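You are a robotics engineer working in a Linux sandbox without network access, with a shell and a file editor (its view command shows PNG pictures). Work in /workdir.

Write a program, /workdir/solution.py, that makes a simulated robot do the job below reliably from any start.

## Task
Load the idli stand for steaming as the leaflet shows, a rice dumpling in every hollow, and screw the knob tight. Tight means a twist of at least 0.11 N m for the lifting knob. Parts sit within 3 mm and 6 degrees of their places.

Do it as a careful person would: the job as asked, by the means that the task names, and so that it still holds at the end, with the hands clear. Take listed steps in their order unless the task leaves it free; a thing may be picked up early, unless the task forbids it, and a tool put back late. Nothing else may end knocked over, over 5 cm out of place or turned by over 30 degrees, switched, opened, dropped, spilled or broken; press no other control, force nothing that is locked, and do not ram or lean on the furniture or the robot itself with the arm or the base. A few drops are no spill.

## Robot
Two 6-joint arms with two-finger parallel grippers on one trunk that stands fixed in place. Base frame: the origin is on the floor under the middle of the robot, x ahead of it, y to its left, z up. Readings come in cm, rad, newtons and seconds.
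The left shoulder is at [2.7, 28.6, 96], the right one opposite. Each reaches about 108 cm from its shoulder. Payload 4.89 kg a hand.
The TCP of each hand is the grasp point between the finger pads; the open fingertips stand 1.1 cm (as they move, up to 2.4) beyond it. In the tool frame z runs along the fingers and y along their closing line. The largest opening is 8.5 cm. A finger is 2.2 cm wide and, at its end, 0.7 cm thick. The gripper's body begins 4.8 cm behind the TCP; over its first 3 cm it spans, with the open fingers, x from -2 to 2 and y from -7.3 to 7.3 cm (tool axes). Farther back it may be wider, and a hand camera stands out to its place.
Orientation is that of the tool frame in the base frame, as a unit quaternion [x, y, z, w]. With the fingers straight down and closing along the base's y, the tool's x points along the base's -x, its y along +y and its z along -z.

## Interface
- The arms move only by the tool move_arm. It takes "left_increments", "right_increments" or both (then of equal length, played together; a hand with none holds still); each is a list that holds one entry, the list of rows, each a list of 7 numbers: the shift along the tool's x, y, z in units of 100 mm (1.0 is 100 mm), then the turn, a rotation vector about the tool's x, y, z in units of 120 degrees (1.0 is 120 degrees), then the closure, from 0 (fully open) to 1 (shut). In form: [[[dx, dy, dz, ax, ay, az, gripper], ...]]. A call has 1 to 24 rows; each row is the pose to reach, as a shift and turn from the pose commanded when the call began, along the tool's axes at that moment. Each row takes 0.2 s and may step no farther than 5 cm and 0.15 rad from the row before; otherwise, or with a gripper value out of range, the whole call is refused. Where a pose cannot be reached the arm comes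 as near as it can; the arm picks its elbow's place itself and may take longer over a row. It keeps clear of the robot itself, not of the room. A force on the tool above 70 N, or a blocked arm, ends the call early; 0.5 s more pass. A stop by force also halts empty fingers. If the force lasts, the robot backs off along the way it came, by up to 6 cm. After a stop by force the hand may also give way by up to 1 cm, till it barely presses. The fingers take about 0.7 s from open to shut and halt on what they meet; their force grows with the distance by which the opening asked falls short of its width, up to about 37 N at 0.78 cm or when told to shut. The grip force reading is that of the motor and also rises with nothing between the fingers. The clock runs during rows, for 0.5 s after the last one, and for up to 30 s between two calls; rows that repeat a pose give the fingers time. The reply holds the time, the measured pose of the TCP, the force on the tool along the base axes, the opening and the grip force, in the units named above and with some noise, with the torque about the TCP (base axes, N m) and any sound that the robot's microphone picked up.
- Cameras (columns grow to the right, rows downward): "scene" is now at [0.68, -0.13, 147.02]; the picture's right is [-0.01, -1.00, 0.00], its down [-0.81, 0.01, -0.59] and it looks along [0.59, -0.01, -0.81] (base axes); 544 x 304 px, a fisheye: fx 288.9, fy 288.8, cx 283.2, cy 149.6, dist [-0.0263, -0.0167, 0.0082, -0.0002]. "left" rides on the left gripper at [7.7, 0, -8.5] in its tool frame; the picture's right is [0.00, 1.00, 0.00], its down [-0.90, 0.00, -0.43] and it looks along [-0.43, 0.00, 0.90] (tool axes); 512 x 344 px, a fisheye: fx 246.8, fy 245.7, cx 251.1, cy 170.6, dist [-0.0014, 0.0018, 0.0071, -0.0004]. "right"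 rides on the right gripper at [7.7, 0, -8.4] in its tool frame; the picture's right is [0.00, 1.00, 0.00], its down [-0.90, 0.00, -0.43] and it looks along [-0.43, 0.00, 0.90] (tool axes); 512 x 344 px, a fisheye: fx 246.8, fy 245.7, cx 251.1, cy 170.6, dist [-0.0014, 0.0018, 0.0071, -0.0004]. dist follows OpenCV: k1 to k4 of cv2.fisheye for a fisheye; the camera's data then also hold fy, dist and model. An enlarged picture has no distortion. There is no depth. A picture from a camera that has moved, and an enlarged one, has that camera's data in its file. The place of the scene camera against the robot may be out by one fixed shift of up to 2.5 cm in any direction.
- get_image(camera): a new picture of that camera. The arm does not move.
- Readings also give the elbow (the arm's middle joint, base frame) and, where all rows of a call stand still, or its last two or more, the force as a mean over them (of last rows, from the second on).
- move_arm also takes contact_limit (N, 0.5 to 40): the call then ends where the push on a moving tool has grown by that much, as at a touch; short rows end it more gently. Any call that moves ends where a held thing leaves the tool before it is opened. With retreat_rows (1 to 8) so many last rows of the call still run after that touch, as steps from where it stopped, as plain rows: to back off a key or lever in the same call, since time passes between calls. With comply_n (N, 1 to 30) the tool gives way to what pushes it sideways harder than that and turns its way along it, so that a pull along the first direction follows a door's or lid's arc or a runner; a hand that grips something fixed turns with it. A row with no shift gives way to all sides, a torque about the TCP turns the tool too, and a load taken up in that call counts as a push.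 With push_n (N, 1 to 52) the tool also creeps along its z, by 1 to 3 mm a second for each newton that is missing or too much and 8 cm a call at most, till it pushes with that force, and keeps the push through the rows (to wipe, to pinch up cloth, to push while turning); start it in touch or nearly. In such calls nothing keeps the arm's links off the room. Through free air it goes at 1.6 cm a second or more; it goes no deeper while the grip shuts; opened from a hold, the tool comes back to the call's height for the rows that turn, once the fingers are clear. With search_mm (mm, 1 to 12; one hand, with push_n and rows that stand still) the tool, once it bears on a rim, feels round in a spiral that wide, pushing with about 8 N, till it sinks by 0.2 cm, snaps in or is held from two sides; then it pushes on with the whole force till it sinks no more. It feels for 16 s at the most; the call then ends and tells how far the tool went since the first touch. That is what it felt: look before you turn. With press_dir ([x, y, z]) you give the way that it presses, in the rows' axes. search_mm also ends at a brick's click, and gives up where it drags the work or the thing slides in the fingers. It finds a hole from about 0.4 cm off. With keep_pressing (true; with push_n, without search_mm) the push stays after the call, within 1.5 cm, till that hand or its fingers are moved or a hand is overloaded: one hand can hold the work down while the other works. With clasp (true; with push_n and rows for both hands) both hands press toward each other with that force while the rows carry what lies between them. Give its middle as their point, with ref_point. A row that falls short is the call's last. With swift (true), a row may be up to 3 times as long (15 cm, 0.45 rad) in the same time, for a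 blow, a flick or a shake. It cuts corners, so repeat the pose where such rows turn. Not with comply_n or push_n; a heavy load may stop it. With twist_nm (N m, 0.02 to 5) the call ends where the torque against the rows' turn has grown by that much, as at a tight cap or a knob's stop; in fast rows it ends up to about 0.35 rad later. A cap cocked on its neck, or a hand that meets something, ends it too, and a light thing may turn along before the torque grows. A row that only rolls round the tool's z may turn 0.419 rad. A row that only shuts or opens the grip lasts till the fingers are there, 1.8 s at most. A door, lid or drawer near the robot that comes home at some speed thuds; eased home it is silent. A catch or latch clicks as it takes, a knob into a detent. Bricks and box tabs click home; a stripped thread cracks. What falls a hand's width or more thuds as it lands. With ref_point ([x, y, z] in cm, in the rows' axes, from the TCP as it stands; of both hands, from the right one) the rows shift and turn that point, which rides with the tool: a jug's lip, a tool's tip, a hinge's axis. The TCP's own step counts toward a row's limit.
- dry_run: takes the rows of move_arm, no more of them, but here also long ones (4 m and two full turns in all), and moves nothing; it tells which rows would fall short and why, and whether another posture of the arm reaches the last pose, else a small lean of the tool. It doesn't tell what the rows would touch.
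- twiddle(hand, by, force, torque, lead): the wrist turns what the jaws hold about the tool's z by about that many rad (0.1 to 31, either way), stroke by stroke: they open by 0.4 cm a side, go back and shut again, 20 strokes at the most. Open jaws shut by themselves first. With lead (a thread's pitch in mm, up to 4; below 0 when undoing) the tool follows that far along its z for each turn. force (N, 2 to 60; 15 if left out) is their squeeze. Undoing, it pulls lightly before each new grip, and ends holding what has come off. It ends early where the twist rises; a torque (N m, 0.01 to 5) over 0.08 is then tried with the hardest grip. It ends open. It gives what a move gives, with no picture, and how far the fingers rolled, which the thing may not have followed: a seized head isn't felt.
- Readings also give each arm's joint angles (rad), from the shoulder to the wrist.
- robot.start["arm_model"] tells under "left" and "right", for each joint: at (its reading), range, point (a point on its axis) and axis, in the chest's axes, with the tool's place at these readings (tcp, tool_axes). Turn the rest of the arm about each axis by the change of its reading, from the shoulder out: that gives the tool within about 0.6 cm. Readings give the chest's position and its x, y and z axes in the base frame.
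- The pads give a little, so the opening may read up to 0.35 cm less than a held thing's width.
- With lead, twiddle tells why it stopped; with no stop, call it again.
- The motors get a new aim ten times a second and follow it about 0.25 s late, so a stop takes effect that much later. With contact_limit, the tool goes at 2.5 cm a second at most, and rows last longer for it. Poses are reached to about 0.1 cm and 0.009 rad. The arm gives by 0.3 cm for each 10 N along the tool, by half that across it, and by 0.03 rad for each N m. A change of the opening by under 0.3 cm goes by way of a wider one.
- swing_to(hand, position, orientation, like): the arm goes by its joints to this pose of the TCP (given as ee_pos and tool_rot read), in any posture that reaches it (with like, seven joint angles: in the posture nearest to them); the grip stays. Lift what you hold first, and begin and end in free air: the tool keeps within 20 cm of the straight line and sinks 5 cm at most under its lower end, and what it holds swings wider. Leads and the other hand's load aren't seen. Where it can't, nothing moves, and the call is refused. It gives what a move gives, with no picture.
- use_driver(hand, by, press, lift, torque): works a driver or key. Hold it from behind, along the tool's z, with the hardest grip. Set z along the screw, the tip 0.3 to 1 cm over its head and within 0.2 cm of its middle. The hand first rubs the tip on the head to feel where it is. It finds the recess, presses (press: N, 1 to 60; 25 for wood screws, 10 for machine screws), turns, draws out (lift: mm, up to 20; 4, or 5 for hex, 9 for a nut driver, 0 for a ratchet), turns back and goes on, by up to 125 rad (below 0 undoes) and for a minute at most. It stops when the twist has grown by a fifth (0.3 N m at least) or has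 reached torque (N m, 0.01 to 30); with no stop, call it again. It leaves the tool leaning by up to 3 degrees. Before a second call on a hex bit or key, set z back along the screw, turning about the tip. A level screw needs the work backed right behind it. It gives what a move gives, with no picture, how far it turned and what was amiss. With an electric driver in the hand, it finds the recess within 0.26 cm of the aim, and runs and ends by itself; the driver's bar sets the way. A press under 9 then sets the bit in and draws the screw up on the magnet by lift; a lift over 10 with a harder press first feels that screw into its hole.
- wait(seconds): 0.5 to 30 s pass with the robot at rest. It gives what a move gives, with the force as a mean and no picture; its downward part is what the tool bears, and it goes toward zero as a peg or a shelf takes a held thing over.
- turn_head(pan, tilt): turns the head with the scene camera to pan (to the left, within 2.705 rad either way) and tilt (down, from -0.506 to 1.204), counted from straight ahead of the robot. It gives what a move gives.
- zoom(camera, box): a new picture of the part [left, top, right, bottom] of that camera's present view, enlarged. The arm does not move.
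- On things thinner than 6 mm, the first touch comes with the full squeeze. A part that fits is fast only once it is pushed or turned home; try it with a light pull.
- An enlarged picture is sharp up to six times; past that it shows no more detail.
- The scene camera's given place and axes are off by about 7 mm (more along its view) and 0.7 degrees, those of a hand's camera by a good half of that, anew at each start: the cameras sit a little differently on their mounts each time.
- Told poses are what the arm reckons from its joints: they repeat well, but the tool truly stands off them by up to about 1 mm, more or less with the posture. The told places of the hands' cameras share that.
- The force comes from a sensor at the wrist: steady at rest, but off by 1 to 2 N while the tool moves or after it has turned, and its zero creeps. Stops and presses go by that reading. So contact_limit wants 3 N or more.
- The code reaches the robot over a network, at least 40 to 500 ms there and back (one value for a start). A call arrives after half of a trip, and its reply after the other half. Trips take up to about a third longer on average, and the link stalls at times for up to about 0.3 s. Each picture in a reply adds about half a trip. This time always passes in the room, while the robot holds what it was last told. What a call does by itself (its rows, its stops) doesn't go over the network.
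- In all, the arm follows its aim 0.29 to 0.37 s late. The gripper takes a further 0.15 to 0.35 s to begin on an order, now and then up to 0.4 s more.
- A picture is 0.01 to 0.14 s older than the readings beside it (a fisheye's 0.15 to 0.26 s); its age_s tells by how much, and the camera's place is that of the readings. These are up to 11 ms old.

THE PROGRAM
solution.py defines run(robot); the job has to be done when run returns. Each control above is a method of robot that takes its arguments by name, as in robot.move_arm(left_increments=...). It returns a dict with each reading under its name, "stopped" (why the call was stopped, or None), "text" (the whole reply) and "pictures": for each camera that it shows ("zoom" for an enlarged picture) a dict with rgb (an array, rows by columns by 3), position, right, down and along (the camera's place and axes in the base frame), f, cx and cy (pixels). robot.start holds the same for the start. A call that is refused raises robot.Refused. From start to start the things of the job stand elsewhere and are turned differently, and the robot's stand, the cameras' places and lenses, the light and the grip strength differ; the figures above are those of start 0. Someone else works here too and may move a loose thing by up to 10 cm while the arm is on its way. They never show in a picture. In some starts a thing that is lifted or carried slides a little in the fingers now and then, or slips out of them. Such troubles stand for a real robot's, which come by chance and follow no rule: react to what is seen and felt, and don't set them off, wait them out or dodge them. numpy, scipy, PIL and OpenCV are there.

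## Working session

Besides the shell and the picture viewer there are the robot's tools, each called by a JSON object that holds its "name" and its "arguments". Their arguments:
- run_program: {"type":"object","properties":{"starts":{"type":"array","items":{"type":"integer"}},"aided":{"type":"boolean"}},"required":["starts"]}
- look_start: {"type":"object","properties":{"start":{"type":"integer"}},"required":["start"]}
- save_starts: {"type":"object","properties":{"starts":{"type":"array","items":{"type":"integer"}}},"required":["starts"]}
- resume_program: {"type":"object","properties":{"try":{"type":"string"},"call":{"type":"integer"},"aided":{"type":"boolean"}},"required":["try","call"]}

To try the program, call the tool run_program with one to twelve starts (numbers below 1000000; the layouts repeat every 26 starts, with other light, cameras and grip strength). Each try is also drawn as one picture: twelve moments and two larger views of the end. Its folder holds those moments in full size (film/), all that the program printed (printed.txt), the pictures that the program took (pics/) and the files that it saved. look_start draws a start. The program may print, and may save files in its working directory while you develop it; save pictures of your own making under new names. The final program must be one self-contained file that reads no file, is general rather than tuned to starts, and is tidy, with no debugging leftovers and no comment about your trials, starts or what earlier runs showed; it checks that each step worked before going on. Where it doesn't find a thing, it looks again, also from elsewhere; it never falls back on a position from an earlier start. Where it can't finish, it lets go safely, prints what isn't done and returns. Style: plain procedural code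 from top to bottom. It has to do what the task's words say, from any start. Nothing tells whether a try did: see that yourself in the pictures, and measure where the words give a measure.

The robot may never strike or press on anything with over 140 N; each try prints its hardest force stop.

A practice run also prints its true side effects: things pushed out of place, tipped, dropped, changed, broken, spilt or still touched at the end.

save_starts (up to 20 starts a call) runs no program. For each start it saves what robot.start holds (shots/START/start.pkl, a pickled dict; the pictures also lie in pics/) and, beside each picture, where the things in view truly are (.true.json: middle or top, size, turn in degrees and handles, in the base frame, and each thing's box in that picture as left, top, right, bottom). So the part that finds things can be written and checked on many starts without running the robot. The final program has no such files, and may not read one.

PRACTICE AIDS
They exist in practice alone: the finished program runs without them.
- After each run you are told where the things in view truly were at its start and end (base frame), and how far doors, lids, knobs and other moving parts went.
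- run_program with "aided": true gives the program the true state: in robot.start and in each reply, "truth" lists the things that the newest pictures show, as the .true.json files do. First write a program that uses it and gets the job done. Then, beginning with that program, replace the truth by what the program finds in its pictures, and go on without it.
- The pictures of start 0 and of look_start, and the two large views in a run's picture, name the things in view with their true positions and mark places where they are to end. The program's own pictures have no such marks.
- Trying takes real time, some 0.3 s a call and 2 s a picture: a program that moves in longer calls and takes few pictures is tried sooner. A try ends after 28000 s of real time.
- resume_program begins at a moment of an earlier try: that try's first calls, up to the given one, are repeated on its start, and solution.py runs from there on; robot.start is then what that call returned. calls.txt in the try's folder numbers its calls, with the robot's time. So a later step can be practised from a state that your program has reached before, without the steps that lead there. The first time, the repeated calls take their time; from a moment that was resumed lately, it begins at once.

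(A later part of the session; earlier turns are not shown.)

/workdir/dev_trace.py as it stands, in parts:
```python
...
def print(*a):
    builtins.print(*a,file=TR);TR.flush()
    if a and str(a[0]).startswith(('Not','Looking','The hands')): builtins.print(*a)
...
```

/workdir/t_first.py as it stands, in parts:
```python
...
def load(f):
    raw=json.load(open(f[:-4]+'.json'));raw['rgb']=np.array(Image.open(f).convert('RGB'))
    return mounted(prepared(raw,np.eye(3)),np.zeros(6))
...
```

View /tmp/show.png

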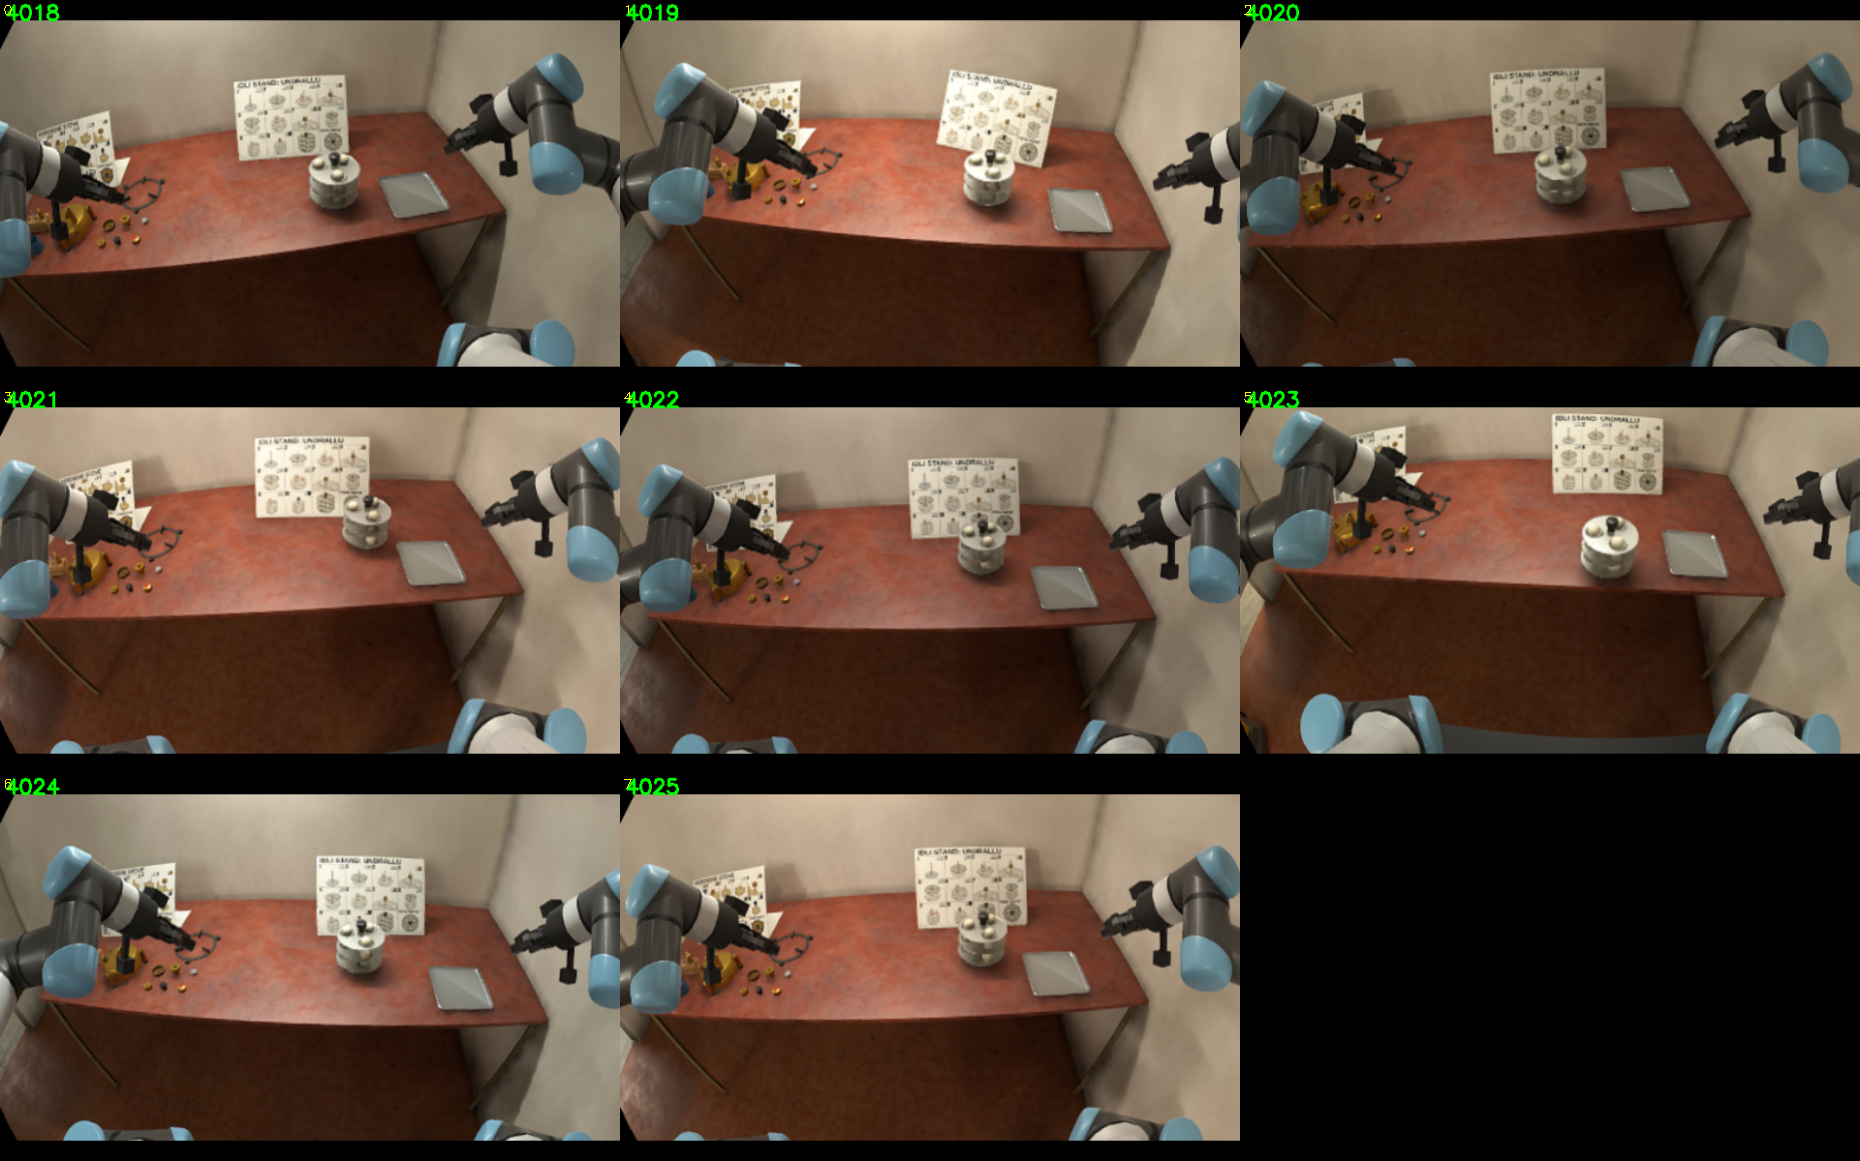

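View /workdir/runs/049_start4024/film.png

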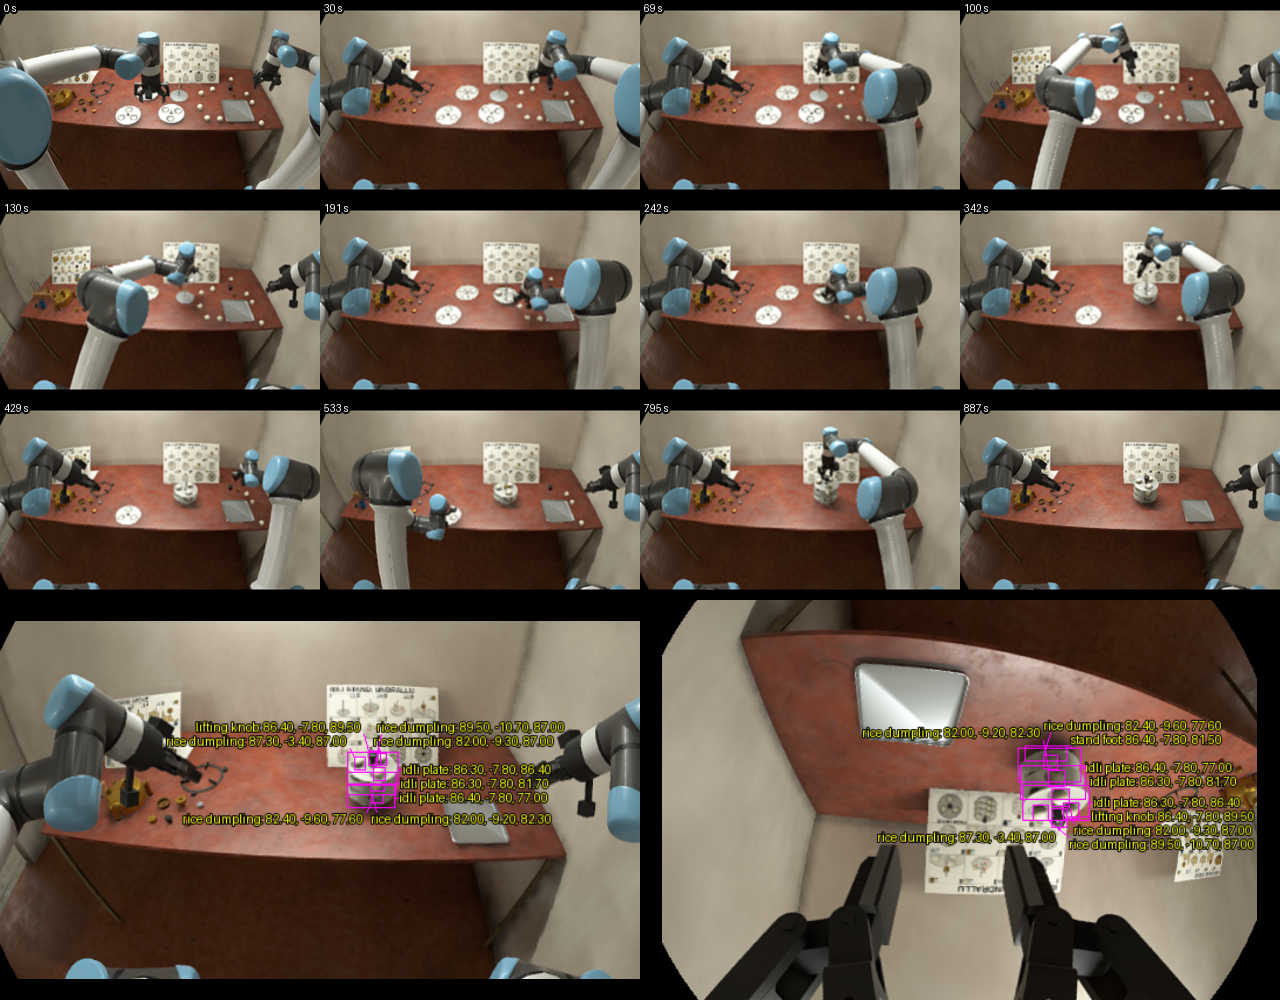

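```bash
mkdir -p /tmp/m && cd /tmp/m && cat > m.py <<'EOF'
import numpy as np
R={
4010:([81.0,-4.5],[(81.0,-4.5,77.0,-67),(80.9,-4.5,81.7,-67),(80.9,-4.4,86.4,52)],[(81.3,0.0,87.0),(76.8,-6.2,77.6),(84.5,-7.2,77.6),(84.3,-7.1,87.0),(76.7,-6.2,87.0),(81.5,-0.2,77.6),(76.9,-6.3,82.3),(84.4,-7.2,82.3)]),
4011:([86.5,-9.4],[(86.4,-9.5,77.0,-69),(86.5,-9.5,81.7,-70),(86.5,-9.5,86.4,169)],[(89.7,-12.5,87.0),(82.3,-10.8,87.0),(87.1,-4.9,77.6),(87.2,-5.1,87.0),(82.2,-10.9,77.6),(82.2,-11.0,82.3)]),
4012:([86.3,-8.0],[(86.3,-7.9,77.0,-79),(86.3,-8.0,81.7,-78),(86.3,-8.0,86.4,162)],[(81.9,-8.7,77.6),(89.3,-11.2,87.0),(81.9,-8.8,87.0),(87.6,-3.7,87.0),(81.9,-8.7,82.3),(89.1,-11.2,82.3)]),
4013:([85.0,-14.4],[(85.0,-14.4,77.0,54),(85.0,-14.4,81.7,-68),(85.0,-14.4,86.4,172)],[(80.8,-16.3,77.6),(88.6,-17.2,77.6),(80.9,-16.2,87.0),(85.4,-10.2,77.6),(85.7,-10.1,87.0),(80.7,-16.2,82.3),(88.4,-17.3,87.0)]),
4014:([83.9,-9.3],[(83.9,-9.4,77.0,-66),(83.9,-9.4,81.7,-65),(83.9,-9.4,86.4,53)],[(87.6,-12.1,82.3),(79.8,-11.2,87.0),(87.3,-12.1,87.0),(87.6,-11.8,77.6),(84.6,-5.0,87.0),(79.9,-11.3,77.6),(80.0,-11.4,82.3),(84.4,-5.1,77.6)]),
4015:([77.6,-19.3],[(77.6,-19.3,77.0,-81),(77.6,-19.3,81.7,-82),(77.5,-19.4,86.4,159)],[(80.4,-22.8,77.6),(73.2,-20.2,82.3),(73.1,-20.2,87.0),(80.4,-23.0,87.0),(79.2,-15.4,82.3),(73.3,-20.3,77.6),(79.1,-15.2,87.0)]),
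4016:([73.4,-22.2],[(73.4,-22.3,77.0,46),(73.4,-22.2,81.7,164),(73.3,-22.2,86.4,-77)],[(74.3,-18.1,77.6),(76.6,-25.5,77.6),(76.3,-25.6,87.0),(69.0,-23.7,77.6),(74.7,-18.2,87.0),(69.1,-23.5,82.3),(69.0,-23.3,87.0)]),
4017:([88.5,-14.5],[(88.5,-14.5,77.0,167),(88.5,-14.5,81.7,167),(88.4,-14.5,86.4,-73)],[(91.7,-17.4,87.0),(89.5,-10.2,82.3),(84.3,-15.7,77.6),(84.1,-16.0,87.0),(84.2,-15.6,82.3),(89.5,-10.1,87.0),(89.5,-10.1,77.6)]),
4018:([78.6,-20.1],[(78.6,-20.1,77.0,36),(78.6,-20.1,81.7,-85),(78.6,-20.1,86.4,34)],[(80.6,-15.9,87.0),(74.2,-20.5,82.3),(74.2,-20.3,87.0),(74.1,-20.5,77.6),(80.2,-15.9,77.6),(81.1,-23.7,87.0),(81.1,-23.6,77.6)]),
4019:([85.4,-6.1],[(85.4,-6.1,77.0,-78),(85.4,-6.1,81.7,162),(85.4,-6.1,86.4,43)],[(86.7,-2.0,87.0),(81.0,-7.0,82.3),(86.7,-1.9,82.3),(88.4,-9.3,82.3),(86.6,-1.9,77.6),(81.0,-6.9,77.6),(81.0,-7.3,87.0),(88.5,-9.4,77.6),(88.4,-9.4,87.0)]),
4020:([77.0,-6.1],[(77.0,-6.1,77.0,-65),(77.0,-6.2,81.7,-66),(77.1,-6.1,86.4,173)],[(77.5,-1.6,87.0),(80.6,-8.7,87.0),(72.9,-7.9,77.6),(77.2,-1.8,77.6),(72.9,-7.8,82.3),(73.0,-7.7,87.0),(80.4,-8.6,77.6),(77.3,-1.8,82.3)]),
4021:([88.4,-22.1],[(88.3,-22.0,77.0,166),(88.4,-22.1,81.7,46),(88.4,-22.0,86.4,-75)],[(84.1,-23.3,77.6),(84.2,-23.2,87.0),(84.1,-23.2,82.3),(89.6,-17.6,82.3),(91.7,-25.1,82.3),(91.5,-25.1,87.0),(89.7,-17.8,87.0),(89.4,-17.5,77.6),(91.6,-25.0,77.6)]),
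4022:([87.5,-14.8],[(87.5,-14.8,77.0,-72),(87.4,-14.9,81.7,-72),(87.5,-14.9,86.4,167)],[(83.1,-16.2,87.0),(88.6,-10.7,87.0),(90.7,-18.1,87.0),(83.3,-16.4,82.3),(90.6,-17.8,77.6),(83.3,-16.1,77.6)]),
4023:([68.6,-7.9],[(68.5,-7.9,77.0,-65),(68.6,-7.9,81.7,175),(68.5,-7.9,86.4,54)],[(64.7,-9.8,82.3),(64.4,-9.8,77.6),(72.3,-10.4,87.0),(69.0,-3.3,87.0),(64.5,-9.5,87.0)]),
4024:([86.4,-7.8],[(86.4,-7.8,77.0,-69),(86.3,-7.8,81.7,-71),(86.3,-7.8,86.4,49)],[(82.0,-9.3,87.0),(87.3,-3.4,87.0),(82.0,-9.2,82.3),(89.5,-10.7,87.0),(82.4,-9.6,77.6)]),
4025:([85.1,-17.9],[(85.1,-17.9,77.0,-69),(85.1,-17.9,81.7,-68),(85.1,-17.9,86.4,50)],[(88.4,-21.0,87.0),(80.9,-19.4,77.6),(81.0,-19.5,87.0),(85.9,-13.7,87.0),(88.5,-20.7,82.3),(85.9,-13.5,77.6),(81.0,-19.7,82.3)]),
}
rad=[];tan=[]
for out in (4.45,4.5,4.6):
  al=[]
  for s,(f,P,D) in R.items():
    o=[]
    for d in D:
        p=min(P,key=lambda p:abs(p[2]+.6-d[2]))
        a=np.radians(p[3]-90+120*np.arange(3))
        h=np.c_[p[0]+out*np.cos(a),p[1]+out*np.sin(a)]
        e=np.hypot(*(h-d[:2]).T);k=e.argmin();o.append(e[k])
        if out==4.5:
            v=np.array(d[:2])-p[:2];rad.append(v@[np.cos(a[k]),np.sin(a[k])]);tan.append(v@[-np.sin(a[k]),np.cos(a[k])])
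    y=np.array([p[3] for p in P]);y=(y-y[0]+60)%120-60
    if out==4.5:print(s,'plate turn spread',np.ptp(y),'off axis %.2f'%max(np.hypot(p[0]-f[0],p[1]-f[1]) for p in P),'dumplings',np.round(o,2))
    al+=o
  al=np.array(al);print(out,len(al),'mean %.2f max %.2f >0.3: %d'%(al.mean(),al.max(),(al>.3).sum()))
print('radial',np.mean(rad),np.std(rad),min(rad),max(rad),'tang',np.mean(tan),np.std(tan),min(tan),max(tan))
EOF
python3 m.py
```

```text
4.45 112 mean 0.15 max 0.32 >0.3: 1
4010 plate turn spread 1 off axis 0.14 dumplings [0.23 0.08 0.09 0.16 0.12 0.17 0.15 0.09]
4011 plate turn spread 2 off axis 0.14 dumplings [0.2  0.17 0.16 0.16 0.21 0.08]
4012 plate turn spread 1 off axis 0.10 dumplings [0.06 0.14 0.14 0.09 0.24 0.26]
4013 plate turn spread 2 off axis 0.00 dumplings [0.11 0.16 0.14 0.28 0.17 0.17 0.2 ]
4014 plate turn spread 2 off axis 0.10 dumplings [0.12 0.06 0.19 0.25 0.17 0.13 0.2  0.18]
4015 plate turn spread 1 off axis 0.14 dumplings [0.03 0.28 0.11 0.12 0.29 0.33 0.01]
4016 plate turn spread 3 off axis 0.10 dumplings [0.25 0.08 0.13 0.18 0.31 0.22 0.12]
4017 plate turn spread 0 off axis 0.10 dumplings [0.17 0.09 0.16 0.18 0.22 0.09 0.02]
4018 plate turn spread 2 off axis 0.00 dumplings [0.16 0.08 0.14 0.07 0.25 0.13 0.2 ]
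4019 plate turn spread 1 off axis 0.00 dumplings [0.2  0.04 0.12 0.14 0.21 0.14 0.19 0.1  0.07]
4020 plate turn spread 2 off axis 0.10 dumplings [0.15 0.14 0.1  0.27 0.23 0.16 0.3  0.19]
4021 plate turn spread 1 off axis 0.14 dumplings [0.14 0.15 0.14 0.17 0.14 0.12 0.2  0.13 0.14]
4022 plate turn spread 1 off axis 0.14 dumplings [0.1  0.2  0.16 0.21 0.24 0.12]
4023 plate turn spread 1 off axis 0.10 dumplings [0.18 0.02 0.22 0.13 0.26]
4024 plate turn spread 2 off axis 0.10 dumplings [0.06 0.14 0.08 0.2  0.27]
4025 plate turn spread 2 off axis 0.00 dumplings [0.25 0.11 0.14 0.23 0.15 0.11 0.14]
4.5 112 mean 0.16 max 0.33 >0.3: 2
4.6 112 mean 0.21 max 0.40 >0.3: 16
radial 4.442234577654305 0.10079752309626298 4.215387582275934 4.661182442785825 tang 0.0012789480094728366 0.1269737121583261 -0.25353866170324607 0.3150201409221449
```

```bash
cd /workdir && cat logs.py; ls runs | sed 's/_start.*//' | uniq -c | tr '\n' ' '; ls runs/023_start21 runs/023_start21/pics | head -30; python3 - <<'EOF'
import json
d=json.load(open('/workdir/shots/0/pics/000_scene.true.json'))
print([k for k in d]);
for t in d['things'][:8]:print(t)
EOF
```

```text
import pickle,glob,os,json,numpy as np
from PIL import Image
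import core
from core import *
def entries(d):
    L=pickle.load(open(d+'/log.pkl','rb'))
    F=[f for f in sorted(glob.glob(d+'/pics/*.png')) if not os.path.basename(f).startswith('000')]
    assert len(F)==len(L),(d,len(F),len(L))
    for e,f in zip(L,F):
        e['file']=f;e['job']['now']=e['now']
    return L
def pic_of(e,mount=None):
    j=e['job'];h=e['cam']
    raw=dict(e['pic'],rgb=np.array(Image.open(e['file']).convert('RGB')))
    p=mounted(prepared(raw,tool_axes(j,h)),j['mount'][h] if mount is None else mount)
    return toned(p,j['table'][h]) if h in j['table'] else p
def foot(e):
    s=[t for t in e['truth'] if t['name']=='stand foot'];return s[0] if s else None
def on_stand(e,kind):
    s=foot(e)
    return sorted([t for t in e['truth'] if kind in t['name'] and s and gap(t['centre'],s['centre'])<(1 if kind!='dumpling' else 6)],key=lambda t:t['centre'][2])
def surveys(L):
    cur=[]
    for e in L:
        if e['tag']=='close_pictures':
            cur.append(e)
            if len(cur)==8: yield cur;cur=[]
        else: cur=[]
def survey_pics(g):
    pics=[]
    for e in g:
        p=pic_of(e);p['rgb'][FINGERS_ROW:]=p['colour'][FINGERS_ROW:]=np.nan;pics.append(toned(p,e['job']['table'][e['cam']]))
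    return pics
      1 002       1 004       1 005       1 006       1 007       1 008       1 009       1 010       1 011       2 012      10 013       1 014       1 015       4 016       8 017       1 018       4 019       1 020       1 021       8 022       8 023       6 024       4 025       6 026       1 027       1 028       4 029       1 030       1 031       1 032       3 033       6 034      10 035       8 036       2 037       9 038       9 039       4 040       8 041       6 042       9 043       3 044       3 045       2 046      10 047       8 048       8 049 runs/023_start21:
calls.txt
film
film.png
log.pkl
pics
printed.txt
solution.py
trace.txt

runs/023_start21/pics:
000_left.json
000_left.png
000_right.json
000_right.png
000_scene.json
000_scene.png
004_zoom.json
004_zoom.png
005_zoom.json
005_zoom.png
006_zoom.json
006_zoom.png
007_zoom.json
007_zoom.png
008_zoom.json
008_zoom.png
011_right.json
011_right.png
013_right.json
['time_s', 'things']
{'name': 'stand foot', 'centre': [78.2, -12.8, 81.5], 'size': [12.0, 12.0, 15.1], 'yaw': 0.0, 'tilt': 0, 'foot_top_z': [74.0, 89.1], 'box': [305, 64, 339, 109]}
{'name': 'idli plate', 'centre': [76.3, 6.4, 75.4], 'size': [15.6, 15.6, 2.8], 'yaw': -96.0, 'tilt': 0, 'foot_top_z': [74.0, 76.8], 'box': [246, 85, 291, 115]}
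{'name': 'rice dumpling', 'centre': [68.5, -7.2, 75.7], 'size': [3.6, 3.4, 3.3], 'yaw': -178.0, 'tilt': 0, 'foot_top_z': [74.0, 77.3], 'box': [303, 108, 314, 119]}
{'name': 'rice dumpling', 'centre': [87.9, -57.2, 75.7], 'size': [3.6, 3.4, 3.3], 'yaw': -89.0, 'tilt': 0, 'foot_top_z': [74.0, 77.3], 'box': [419, 77, 428, 87]}
{'name': 'rice dumpling', 'centre': [91.3, -43.6, 75.7], 'size': [3.6, 3.4, 3.3], 'yaw': -179.0, 'tilt': 1, 'foot_top_z': [74.0, 77.4], 'box': [388, 70, 397, 79]}
{'name': 'brass spacer', 'centre': [90.1, -15.9, 74.9], 'size': [2.1, 2.1, 1.9], 'yaw': -62.0, 'tilt': 0, 'foot_top_z': [74.0, 75.9]}
{'name': 'idli plate', 'centre': [76.8, 31.4, 75.4], 'size': [15.6, 15.6, 2.8], 'yaw': 23.0, 'tilt': 0, 'foot_top_z': [74.0, 76.8], 'box': [181, 85, 222, 116]}
{'name': 'rice dumpling', 'centre': [96.3, -23.0, 75.7], 'size': [3.6, 3.4, 3.3], 'yaw': 149.0, 'tilt': 0, 'foot_top_z': [74.0, 77.3], 'box': [338, 61, 347, 70]}
```

```bash
cd /workdir && cat dev_trace.py; grep -n "DROP\|NEST_H\|HOLLOW_OUT" solution.py; sed -n '/^def let_go/,/^def lower/p' solution.py; sed -n '/^def take_hold/,/^def let_go/p' solution.py; sed -n '/^def opening_for/,/^def /p' solution.py
```

```text
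import pickle,sys,builtins,traceback
TR=open('trace.txt','w')
def print(*a):
    builtins.print(*a,file=TR);TR.flush()
    if a and str(a[0]).startswith(('Not','Looking','The hands')): builtins.print(*a)
LOG=[];TRUTH=[[]]
def _fmt(v):
    if isinstance(v,np.ndarray):
        if v.size>9: return ''
        if v.shape==(5,): return '[%.1f %.1f %.2f h%.0f l%.0f]'%(*v[:3],*(v[3:]/DEG))
        if v.shape==(3,3): return '(yaw %.1f tilt %.1f)'%(yaw_of(v)/DEG,np.arccos(min(v[2,2],1))/DEG)
        return str(np.round(v,2))
    if isinstance(v,(float,np.floating)): return '%.2f'%v
    if isinstance(v,dict) and 'told' in v: return ''
    if isinstance(v,dict): return _fmt(v['base']) if 'base' in v else ''
    if isinstance(v,(tuple,list)): return ' '.join(filter(None,map(_fmt,v)))[:160]
    if callable(v): return ''
    return str(v).replace('the force on the tool changed by as much as was asked; the commanded pose now l','contact|').split('|')[0][:130]
JOB=[None]
def _trace(name,only=None):
    if name not in globals(): return
    f=globals()[name]
    def g(*a,**k):
        if isinstance(a[0],dict) and 'robot' in a[0]: JOB[0]=a[0]
        r=f(*a,**k)
        if only is None or only(r): print('%6.1f #%d'%(JOB[0]['now']['time'],ROBOT[0].n),name,*(['q%.2f'%QUAL[0]] if name in('measure','check_stand','count_if_on_rod') else []),_fmt([x for x in a if not isinstance(x,list)]),'->',_fmt(r))
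        return r
    globals()[name]=g
for n in 'take_stock measure check_stand take_hold lower choose fit_mount count_if_on_rod hollow_scores find_round set_down turn_plate shift_stand twist_after resting_pose examine stand_up find_leaning lay_flat'.split(): _trace(n)
_pr=plan_righting
def plan_righting(*a):
    r=_pr(*a);print('   plan_righting',_fmt(r));return r
_pl=plan_lifting
def plan_lifting(*a):
    r=_pl(*a);print('   plan_lifting',_fmt(r));return r
for n in ('send',): _trace(n,lambda r:r)
_fit=fit
def fit(*a,**k):
    r=_fit(*a,**k);QUAL[0]=r[2];return r
QUAL=[0]
ROBOT=[None]
class Spy:
    def __init__(s,r): s.r=r;s.n=0;s.start=r.start;s.Refused=r.Refused
    def __getattr__(s,name):
        f=getattr(s.r,name)
        def g(**k):
            r=f(**k);s.n+=1
            if name=='twiddle': print('   twiddle',r['stopped'],r.get('fingers rolled'),r[k['hand']+'_ee_pos'],r[k['hand']+'_ft_torque'],r[k['hand']+'_wrist_force'])
            if r.get('sound') or 'sound' in r['text']: print('   SOUND',[l for l in r['text'].split('\n') if 'sound' in l])
            if name in('get_image','zoom'):
                j=JOB[0];p={a:b for a,b in list(r['pictures'].values())[0].items() if a!='rgb'}
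                fr=sys._getframe(2);fr=fr.f_back if fr.f_code.co_name=='view' else fr;T=r.get('truth') or []
                LOG.append(dict(tag=fr.f_code.co_name,n=s.n,cam=k['camera'],pic=p,truth=T,
                    now={a:b for a,b in j['now'].items() if a not in('pictures','text','truth','arm_model')},
                    job=pickle.loads(pickle.dumps({a:b for a,b in j.items() if a not in('robot','now')}))))
                if j['held'] and name=='get_image' and k['camera']==j['hand']:
                    h=k['camera'];P=np.array(j['now'][h+'_ee_pos']);A=tool_axes(j,h);kd=j['held']
                    c=[t for t in T if kd in t['name']]
                    if c:
                        t=min(c,key=lambda t:np.linalg.norm(np.array(t['centre'])-P))
                        nom=P+A@GRIP[kd][0]+[0,0,dict(plate=1.4,spacer=.95,knob=1.75,dumpling=1.68,foot=7.55)[kd]-GRIP[kd][1]]
                        d=np.array(t['centre'])-nom;hd=pose_of(j,h)[3]
                        print('      held %s: ahead %.2f side %.2f up %.2f tilt %d yaw %d w %.2f'%(kd,d@bearing(hd),d@bearing(hd+np.pi/2),d[2],t['tilt'],t['yaw']-hd/DEG,j['now'][h+'_grip_width']))
                st=[t for t in T if t['name']=='stand foot']
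                if st and j['plates'] and name=='get_image':
                    c=np.array(st[0]['centre']);on=[t for t in T if gap(t['centre'],c)<8 and t['centre'][2]>top_plate(j)[2] and t is not st[0]]
                    if on and not j['held']: print('      true:',c[:2],*['| %s r%.1f z%.1f y%d t%d'%(t['name'].split()[1][:2],gap(t['centre'],c),t['centre'][2],t['yaw']-90 if 'plate' in t['name'] else np.degrees(np.arctan2(*(np.array(t['centre'])-c)[1::-1])),t['tilt']) for t in on])
            return r
        return g
_run=run
def run(robot):
    ROBOT[0]=Spy(robot)
    _ls=load_stand
    def ls(job):
        JOB[0]=job
        return _ls(job)
    globals()['load_stand']=ls
    try: _run(ROBOT[0])
    except Exception: builtins.print(traceback.format_exc()[-600:]);print(traceback.format_exc())
    finally:
        pickle.dump(LOG,open('log.pkl','wb'))
_ta=twist_after
def twist_after(job,hand,turn):
    r=_ta(job,hand,turn);print('      force',job['now'][hand+'_wrist_force']);return r
20:HOLLOW_R, HOLLOW_OUT, NEST_H = 2.45, 4.47, 0.38
31:           + [(HOLLOW_OUT * np.cos(a), HOLLOW_OUT * np.sin(a), HOLLOW_R, FACE_H, FACE_H, 24)
71:HOVER, PLAY, DROP, THREAD_H, PINCH_H = 11.0, 0.75, 0.45, 0.7, 1.5
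411:    return base + (HOLLOW_OUT * bearing(THIRD * np.arange(3)) + [0, 0, height]) @ axes.T
552:    for nest in hollows_of(base, axes, NEST_H):
692:        for nest in hollows_of(plate, turned(job["yaw"]), NEST_H)[sorted(job["filled"])]:
1353:    nests = hollows_of(top_plate(job), turned(job["yaw"]), NEST_H + DROP)
1358:    nest = hollows_of(*check_stand(job, look(job, hand)), NEST_H + DROP)[number]
def let_go(job, pose):
    """Open the fingers a little and draw the hand straight up to a pose."""
    set_fingers(job, job["hand"], opening_for(job["held"]) - 0.3)
    job["held"] = None
    go(job, job["hand"], [pose])


def take_hold(job, hand, kind, pose):
    """Go down gently to a grip from above it and shut the fingers."""
    job["hand"], start = hand, pose_of(job, hand)
    go(job, hand, [raised(pose, 4)])
    job["held"] = kind
    if not move(job, hand, [pose], step=1, contact_limit=5) or pose_of(job, hand)[2] < pose[2] + 0.25:
        set_fingers(job, hand, GRIP[kind][2] - (0.6 if kind == "dumpling" else 1.5))
    if not holding(job):
        let_go(job, start)
        raise RuntimeError(f"the fingers did not get hold of the {kind}")


def hover(job, hand, kind, pose):
    """Bring a hand to a pose, opened for a part."""
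    take_over(job, hand)
    set_fingers(job, hand, opening_for(kind))
    travel(job, hand, pose)


def lower(job, pose, limit=6):
def take_hold(job, hand, kind, pose):
    """Go down gently to a grip from above it and shut the fingers."""
    job["hand"], start = hand, pose_of(job, hand)
    go(job, hand, [raised(pose, 4)])
    job["held"] = kind
    if not move(job, hand, [pose], step=1, contact_limit=5) or pose_of(job, hand)[2] < pose[2] + 0.25:
        set_fingers(job, hand, GRIP[kind][2] - (0.6 if kind == "dumpling" else 1.5))
    if not holding(job):
        let_go(job, start)
        raise RuntimeError(f"the fingers did not get hold of the {kind}")


def hover(job, hand, kind, pose):
    """Bring a hand to a pose, opened for a part."""
    take_over(job, hand)
    set_fingers(job, hand, opening_for(kind))
    travel(job, hand, pose)


def lower(job, pose, limit=6):
    """Let the load down till it bears on something. Gives how far over the pose that was."""
    move(job, job["hand"], [raised(pose, -0.4)], step=1, contact_limit=limit)
    return pose_of(job, job["hand"])[2] - pose[2]


def on_table(thing):
    """Whether a small part rests on the table or the tray, and not on the stand."""
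    return thing["base"][2] < TABLE + TRAY_H


def make_room(job, thing):
    """Move the stand away from a part that it overhangs or hides. Tells whether there was need to."""
    needed = crowding(job["stand"], thing["base"]) > 0 and on_table(thing) and job["shifts"] < SHIFTS
    if needed:
        shift_stand(job, stand_spot(job, thing["base"]))
    return needed


def choose(job, kind, target, yaw):
    """The score, the two grips, the hand and the thing for the next part; things near the stand go first."""
    things = sorted((thing for thing in job["things"] if thing["kind"] == kind),
                    key=lambda thing: (thing["doubt"], gap(thing["base"], job["stand"])))
    plans = []
    for thing in things:
        for hand in ("left", "right") if kind == "plate" else ("right", "left"):
            turn = None if yaw is None else yaw - yaw_of(thing["axes"])
            plans.append((*plan_transfer(job, hand, kind, thing, target, turn), hand, thing))
            if plans[-1][0] > 1.45:
                break
        if max(plan[0] for plan in plans) > 1:
            break
    if not plans:
        raise RuntimeError(f"no {kind} was found")
    return max(plans, key=lambda plan: max(plan[0], 0) / (1 + 8 * plan[-1]["doubt"]))


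def fetch(job, kind, target, yaw=None):
    """Pick up a part for a place on the stand. Gives the heading and lean to put it there with."""
    for _ in range(5):
        score, pick, put, hand, thing = choose(job, kind, target, yaw)
        if score <= 0:
            make_room(job, thing)
            raise RuntimeError(f"no hand could get at the {kind}")
        hover(job, hand, kind, raised(pick, HOVER))
        expected = thing["base"]
        if not measure(job, look(job, hand), thing):
            job["missed"][kind].append(expected)
            raise RuntimeError(f"the {kind} is not where it was seen")
        pick = grip_poses(kind, thing["base"], pick[3], pick[4])
        score = grip_scores(job, hand, kind, pick, HOVER, obstacles(job, thing))[0]
        if gap(expected, thing["base"]) < (0.8 if score > 1.2 else 0.2):
            break
    job["missed"][kind].append(thing["base"])
    take_hold(job, hand, kind, pick[0])
    job["missed"][kind].pop()
    job["things"], job["origin"] = [other for other in job["things"] if other is not thing], thing["base"]
    go(job, hand, [raised(pick[0], 5)])
    if yaw is not None:
        put[3] += np.clip(wrap(yaw - yaw_of(thing["axes"]) - put[3] + pick[0, 3], THIRD), -3 * DEG, 3 * DEG)
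    return put[3:]


def set_down(job):
    """Put the load back on the table, at the free spot nearest to where it came from."""
    hand, kind = job["hand"], job["held"]
    take_over(job, hand)
    radius, lean, allowed = PLATE_R if kind == "plate" else KNOB_R, pose_of(job, hand)[4:], 1.2
    spots = on_support(job, around(job["origin"], 45, 1.5))
    spots = spots[(spots[:, 0] > 60 + radius) & (spots[:, 1] < 42 - radius) & (spots[:, 2] == TABLE)]
    for spot in sorted(spots, key=lambda spot: gap(spot, job["origin"])):
        if allowed > 4 or distances(job, spot, obstacles(job)) < radius + 0.3:
            continue
        poses, scores = rate_grips(job, hand, kind, spot, HOVER, lean, obstacles(job))
        if scores.max() > 0.8:
            pose = poses[0, np.argmax(scores)]
            travel(job, hand, raised(pose, 6))
            if lower(job, pose, 4) < allowed:
                return let_go(job, raised(pose, HOVER))
            go(job, hand, [raised(pose, HOVER)])
            job["things"].append({"kind": "dumpling", "base": spot})
            allowed += 1
    raise RuntimeError(f"the {kind} could not be set down")


def lay_flat(job, thing):
    """Take a plate off what it leans on, and set it down level."""
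    score, hand, pick, lean = max((plan_lifting(job, hand, thing) for hand in job["axis"]), key=lambda plan: plan[0])
    if score <= 0:
        raise RuntimeError("a leaning plate is out of reach")
    hover(job, hand, "plate", raised(pick, HOVER))
    take_hold(job, hand, "plate", pick)
    go(job, hand, [raised(pick, 8), np.array([*raised(pick, 8)[:4], lean])])
    set_down(job)


def stand_up(job, thing):
    """If a spacer or the knob has fallen over or on a plate, put it upright on a free spot. Tells if it was there."""
    for _ in range(6):
        axis = examine(job, thing)
        if axis is not None and axis[2] > 0.9 and on_table(thing):
            return True
        if make_room(job, thing):
            continue
        if axis is None:
            return False
        hemmed = thing["kind"] == "spacer" and distances(job, thing["base"] + [0, 0, 1], obstacles(job, thing)) < 2.8
        plans = [plan_righting(job, hand, thing, axis, pinch) for hand in job["axis"] for pinch in {False, hemmed}]
        score, hand, pick, put = max(plans, key=lambda plan: plan[0])
        if score < -6:
            break
        hover(job, hand, thing["kind"], raised(pick, HOVER))
        take_hold(job, hand, thing["kind"], pick)
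        job["origin"] = thing["base"] = on_support(job, put[:3] + 2.3 * axes_of(put)[:, 2])
        go(job, hand, [raised(pick, 6)])
        travel(job, hand, raised(put, 6))
        lower(job, put, 3)
        let_go(job, raised(put, HOVER))
    thing["doubt"] = 2
    return True


def search_stand(job, kind):
    """Seek a lost spacer or knob on the stand's top plate, under the plates' rims and lastly behind the stand."""
    pics = []
    for hand, aside in LOW_VIEWS:
        take_over(job, hand)
        pics.append(view(job, hand, job["stand"], aside, 32, 45, 26))
    places = find_small(pics, kind, on_support(job, around(seat(job), PLATE_R - 0.5, 0.25)), 1)
    if kind == "spacer":
        ring = around(job["stand"], PLATE_R + 3, 0.25)
        ring = ring[(gap(ring.T, job["stand"]) > FOOT_R + 0.5) & (distances(job, ring, obstacles(job, "stand")) > 1)]
        places += [base for pic in pics for base in find_small([pic], kind, ring, 1)][:1]
    if job["shifts"] < 2:
        places.append(job["stand"] + [PLATE_R, 0, 0])
    for base in places:
        note(job, kind, base, np.eye(3))
        if stand_up(job, job["things"][-1]):
            return
        job["things"].pop()


def find_rod(job, kind, pose):
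    """Lower a part on to the rod, feeling for it where it does not go on at once. Tells whether it reached its seat."""
    hand, short = job["hand"], lower(job, pose)
    if kind == "knob":
        highest = short
        for ahead, aside in DABS[1:3] + DABS:
            if short < max(0.28, highest - 0.28) or not holding(job):
                return holding(job)
            spot = pose + [*(ahead * bearing(pose[3]) + aside * bearing(pose[3] + np.pi / 2)), 0, 0]
            go(job, hand, [raised(pose_of(job, hand), highest + 0.4 - short), raised(spot, highest + 0.4)])
            short = lower(job, spot)
            highest = max(highest, short)
        return False
    for width in (5, 9):
        if short < 0.6 or not holding(job):
            break
        down = tool_axes(job, hand).T @ [0, 0, -1]
        send(job, hand, [[0] * 6] * 3, push_n=6, search_mm=width, press_dir=down.tolist())
        short = lower(job, np.array([*pose_of(job, hand)[:2], *pose[2:]]))
    return short < 1.2 and holding(job)


def thread(job, kind):
    """Put a plate, a spacer or the knob on the rod."""
    yaw = job["yaw"] if job["plates"] else handy_yaw(job)
    grip = fetch(job, kind, seat(job), yaw if kind == "plate" else None)
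    hand, rise = job["hand"], rise_over_rod(seat(job))
    travel(job, hand, raised(grip_poses(kind, seat(job), *grip)[0], rise))
    check_stand(job, look(job, hand))
    pose = grip_poses(kind, seat(job), *grip)[0]
    go(job, hand, [raised(pose, rise - 0.6)])
    if not find_rod(job, kind, pose):
        raise RuntimeError(f"the {kind} did not go on the rod")
    let_go(job, np.array([*pose_of(job, hand)[:2], pose[2] + max(rise, 7), *grip]))
    job["rolled"], pic = 0.0, look(job, hand)
    if not count_if_on_rod(job, pic, kind):
        raise RuntimeError(f"the {kind} is not seen on the rod")
    job["grip"] = grip - [job["yaw"], 0]
    check_stand(job, pic)


def askew(job):
    """The turn that would bring the top plate's hollows over those below, if it is worth making now."""
    if job["plates"] == job["spacers"] or job["knobs"] or job["turns"] >= 6:
        return 0
    if job["plates"] == 1:
        turn, bearable = wrap(handy_yaw(job) - job["yaw"], THIRD), (20, 35, 60, 60)
    else:
        turn, bearable = wrap(job["below"] - job["yaw"], THIRD), (1.5, 5, 2.5, 2)
    return turn if abs(turn) > bearable[len(job["filled"])] * DEG else 0


def turn_plate(job):
    """Turn the top plate on the rod. Its hub has eight flats; gripping two of them squarely does not disturb it."""
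    job["turns"] += 1
    turn, rise = np.clip(askew(job), -30 * DEG, 30 * DEG), max(rise_over_rod(top_plate(job)), 7)
    square, lean, plans = job["grip"][0] + job["yaw"], job["grip"][1], []
    for hand in SIDE:
        straight = straight_heading(hand, job["stand"])
        headings = square + 3 * DEG * (np.round((straight - square) / (3 * DEG)) + np.arange(-32, 33))
        ends = [grip_poses("plate", top_plate(job), headings + part, lean) for part in (0, turn / 2, turn)]
        scores = np.min([grip_scores(job, hand, "plate", poses, rise, obstacles(job, "face")) for poses in ends], 0)
        dislike = 2 * np.abs(wrap(headings - square, 45 * DEG)) + 0.1 * np.abs(headings - straight)
        scores = np.where(scores > 0, scores + 1 - dislike + 0.3 * (hand == job["hand"]), -1)
        plans.append((scores.max(), hand, headings[np.argmax(scores)]))
    score, hand, heading = max(plans)
    if score < 0:
        return
    take_over(job, hand)
    pick, put = grip_poses("plate", top_plate(job), [heading, heading + turn], lean)
    hover(job, hand, "plate", raised(pick, rise))
    take_hold(job, hand, "plate", pick)
    move(job, hand, along_path([pick, raised(put, 0.1)], 1, 0.04))
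    let_go(job, raised(put, rise))
    job["yaw"] += turn
    check_stand(job, look(job, hand))
    job["grip"] = put[3:] - [job["yaw"], 0]


def fill_hollow(job):
    """Lay a dumpling in the empty hollow that is farthest away."""
    nests = hollows_of(top_plate(job), turned(job["yaw"]), NEST_H + DROP)
    number = max({0, 1, 2} - job["filled"], key=lambda number: gap(nests[number], shoulder("right")))
    grip = fetch(job, "dumpling", nests[number])
    hand, rise = job["hand"], rise_over_rod(nests[number])
    travel(job, hand, raised(grip_poses("dumpling", nests[number], *grip)[0], rise))
    nest = hollows_of(*check_stand(job, look(job, hand)), NEST_H + DROP)[number]
    pose = grip_poses("dumpling", nest, *grip)[0]
    go(job, hand, [raised(pose, rise)])
    short = lower(job, raised(pose, 0.4), 4) + 0.4
    if 2 < short < 4 and holding(job):
        job["filled"].add(number)
    if short > 1 or not holding(job):
        raise RuntimeError("the dumpling did not get down to its hollow")
    let_go(job, raised(pose, max(rise, 9)))
    job["filled"].add(number)
    pic = look(job, hand)
    if hollow_scores(pic, *check_stand(job, pic), job["knobs"])[number] < FILLED:
        raise RuntimeError("the dumpling is not seen in its hollow")


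def shift_stand(job, spot):
    """Lift the stand by its rod and set it on a spot close by."""
    job["shifts"] += 1
    leans, posts, plans = np.array(LEANS["foot"]) * DEG, obstacles(job, "stand"), []
    above = [0, 0, np.clip(seat(job)[2] - TABLE - 10.4, 0, 3.4)]
    for hand in job["axis"]:
        picks, here = rate_grips(job, hand, "foot", job["stand"] + above, 7, leans, posts)
        there = rate_grips(job, hand, "foot", spot + above, 7, leans, posts)[1]
        best = np.unravel_index(np.argmax(np.minimum(here, there)), here.shape)
        plans.append((np.minimum(here, there)[best], hand, tuple(picks[best][3:])))
    score, hand, grip = max(plans)
    if score <= 0:
        raise RuntimeError("the stand is out of reach")
    hover(job, hand, "foot", raised(grip_poses("foot", job["stand"] + above, *grip)[0], 7))
    check_stand(job, look(job, hand))
    pick, put = [grip_poses("foot", base + above, *grip)[0] for base in (job["stand"], spot)]
    swept = job["stand"] + np.linspace(0, 1, 20)[:, None] * (spot - job["stand"])
    lift = 1.0 if distances(job, swept, posts).min() > (PLATE_R if job["plates"] else FOOT_R) + 0.3 else 4.5
    take_hold(job, hand, "foot", pick)
    move(job, hand, [raised(pick, lift), raised(put, lift)], step=0.6)
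    if holding(job):
        lower(job, np.array([*pose_of(job, hand)[:2], *put[2:]]))
    stand_is_at(job, job["stand"] + (pose_of(job, hand) - pick)[:3])
    let_go(job, raised(pose_of(job, hand), 7))
    inspect_stand(job, hand)


def twist_after(job, hand, turn):
    """Turn the upright hand a little clockwise and read the twist on it."""
    send(job, hand, [[0, 0, 0, 0, 0, turn / THIRD]] * (3 if turn else 1))
    return job["now"][hand + "_ft_torque"][2]


def screw_knob(job):
    """Run the knob down its thread, then turn it on in small steps till the mean of the twists read is enough."""
    sunk = [0, 0, 0.1 - min(job["rolled"] * PITCH_MM / (20 * np.pi), THREAD_H)]
    posts = obstacles(job, "knob")
    plans = [(hand, *rate_grips(job, hand, "knob", seat(job) + sunk, 4.5, np.zeros(1), posts)) for hand in SIDE]
    hand, poses, scores = max(plans, key=lambda plan: plan[2].max())
    grip = poses[0, np.argmax(scores), 3:]
    job["hand"] = hand
    hover(job, hand, "knob", raised(grip_poses("knob", seat(job) + sunk, *grip)[0], 4.5))
    check_stand(job, look(job, hand))
    if move(job, hand, grip_poses("knob", seat(job) + sunk, *grip), step=1, contact_limit=5):
        raise RuntimeError("the fingers did not get round the knob")
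    for _ in range(6):
        job["now"] = job["robot"].twiddle(hand=hand, by=14, force=15, torque=0.07, lead=PITCH_MM)
        job["rolled"] += job["now"].get("fingers rolled", 0)
        seated = "twist" in (job["now"]["stopped"] or "") and job["rolled"] > 25
        if seated:
            break
    set_fingers(job, hand, opening_for("knob"))
    if not seated:
        raise RuntimeError("the knob did not run down its thread")
    go(job, hand, [np.array([*pose_of(job, hand)[:3], grip[0] + 0.4, 0])])
    zero = np.mean([twist_after(job, hand, 0) for _ in range(4)])
    job["held"], twists = "knob", [0.0] * 4
    set_fingers(job, hand, GRIP["knob"][2] - 1.5)
    send(job, hand, [[0, 0, BEAR_DOWN / 10, 0, 0, 0]])
    while len(twists) < 26 and holding(job) and np.mean(twists[-4:]) < TWIST_AIM:
        twists.append(twist_after(job, hand, 0.04) - zero)
    job["twist"] = np.convolve(twists, np.full(4, 0.25)).max()
    let_go(job, raised(pose_of(job, hand), 5))
    if job["twist"] < TWIST_LEAST:
        raise RuntimeError("the knob did not come tight")


# ---------------------------------------------------------------- the job

def free_hand(job):
    """Open a hand that has lost its load, and draw it up clear of the rod."""
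    hand = job["hand"]
    if job["held"] and not holding(job):
        set_fingers(job, hand, opening_for(job["held"]))
        job["held"] = None
    pose = pose_of(job, hand)
    if pose[2] < TABLE + ROD_H + 7:
        move(job, hand, [raised(pose, TABLE + ROD_H + 7 - pose[2])])


def get_bearings(job):
    """Find the stand and everything loose, at the start and after any setback."""
    free_hand(job)
    if job["axis"]:
        inspect_stand(job, OTHER[job["hand"]] if job["held"] else "right")
    else:
        find_stand(job, close_pictures(job) if job["table"] else first_look(job))
        calibrate(job, "right")
    if job["held"]:
        set_down(job)
    kind = next_part(job)
    for _ in range(3 if kind else 0):
        take_stock(job, close_pictures(job))
        leaning = [thing for thing in job["things"] if thing["kind"] == "plate" and thing["base"][2] > TABLE + 0.01]
        if not leaning:
            break
        lay_flat(job, max(leaning, key=lambda thing: thing["base"][2]))
    if kind in RESTS:
        loose = COUNT[kind] - used(job, kind)
        for thing in job["things"]:
            if thing["kind"] == kind and loose:
                loose -= stand_up(job, thing)
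        if loose:
            search_stand(job, kind)


def next_step(job):
    spot, kind = stand_spot(job), next_part(job)
    if kind and gap(spot, job["stand"]) > 0 and job["shifts"] < SHIFTS:
        shift_stand(job, spot)
    elif "left" not in job["axis"]:
        calibrate(job, "left")
    elif askew(job):
        turn_plate(job)
    elif kind == "dumpling":
        fill_hollow(job)
    elif kind:
        thread(job, kind)
    else:
        screw_knob(job)


def load_stand(job):
    """Work step by step; after a setback look at everything anew. Gives the last setback if too many come in a row."""
    setbacks, sure, most = 0, False, 0
    while job["twist"] < TWIST_LEAST:
        try:
            if not sure:
                get_bearings(job)
            sure = True
            next_step(job)
        except (RuntimeError, job["robot"].Refused) as trouble:
            setbacks, sure = setbacks + 1, False
            if setbacks == PATIENCE:
                return trouble
            print(f"Looking again, as {trouble}.")
        done = sum(used(job, kind) for kind in COUNT)
        if done > most:
            setbacks, most = 0, done
    return None


def run(robot):
    job = {
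        # The robot: its last readings, what it holds and where that came from.
        "robot": robot, "now": robot.start, "closure": {"left": 0, "right": 0},
        "hand": "left", "held": None, "origin": None,
        # For each hand's camera: how it sits, the table's colour and the stand's axis as it sees them.
        "mount": {hand: np.zeros(6) for hand in SIDE}, "table": {}, "axis": {},
        # The room. Until they are seen, the wall counts as near and the stand as far out of the way.
        "wall": -68.0, "stand": np.array([200, 0, TABLE]), "leaflet": None, "tray": None,
        "things": [], "missed": {kind: [] for kind in COUNT},
        # The work so far: the parts on the stand, the turn of its top plate and of those below, the knob.
        "shifts": 0, "plates": 0, "spacers": 0, "knobs": 0, "filled": set(),
        "yaw": 0.0, "below": 0.0, "turns": 0, "grip": np.array([0, 36 * DEG]), "rolled": 0.0, "twist": 0.0}
    trouble = load_stand(job)
    if trouble:
        tally = ", ".join(f"{used(job, kind)} of {COUNT[kind]} {kind}s" for kind in COUNT)
        print(f"Not done, as {trouble}. The knob is not tight, and the stand holds {tally}.")
    else:
        print(f"The stand is loaded, and the knob took a twist of {job['twist']:.2f} N m.")
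    try:
        if holding(job):
            above = pose_of(job, job["hand"])
            lower(job, raised(above, TABLE + 2 - above[2]), 4)
            let_go(job, above)
        free_hand(job)
        for hand in SIDE:
            travel(job, hand, REST[hand])
    except (RuntimeError, robot.Refused) as trouble:
        print(f"The hands are not back at rest, as {trouble}.")
def opening_for(kind):
    return GRIP[kind][2] + 2 * PLAY


def grip_poses(kind, base, headings, leans):
```

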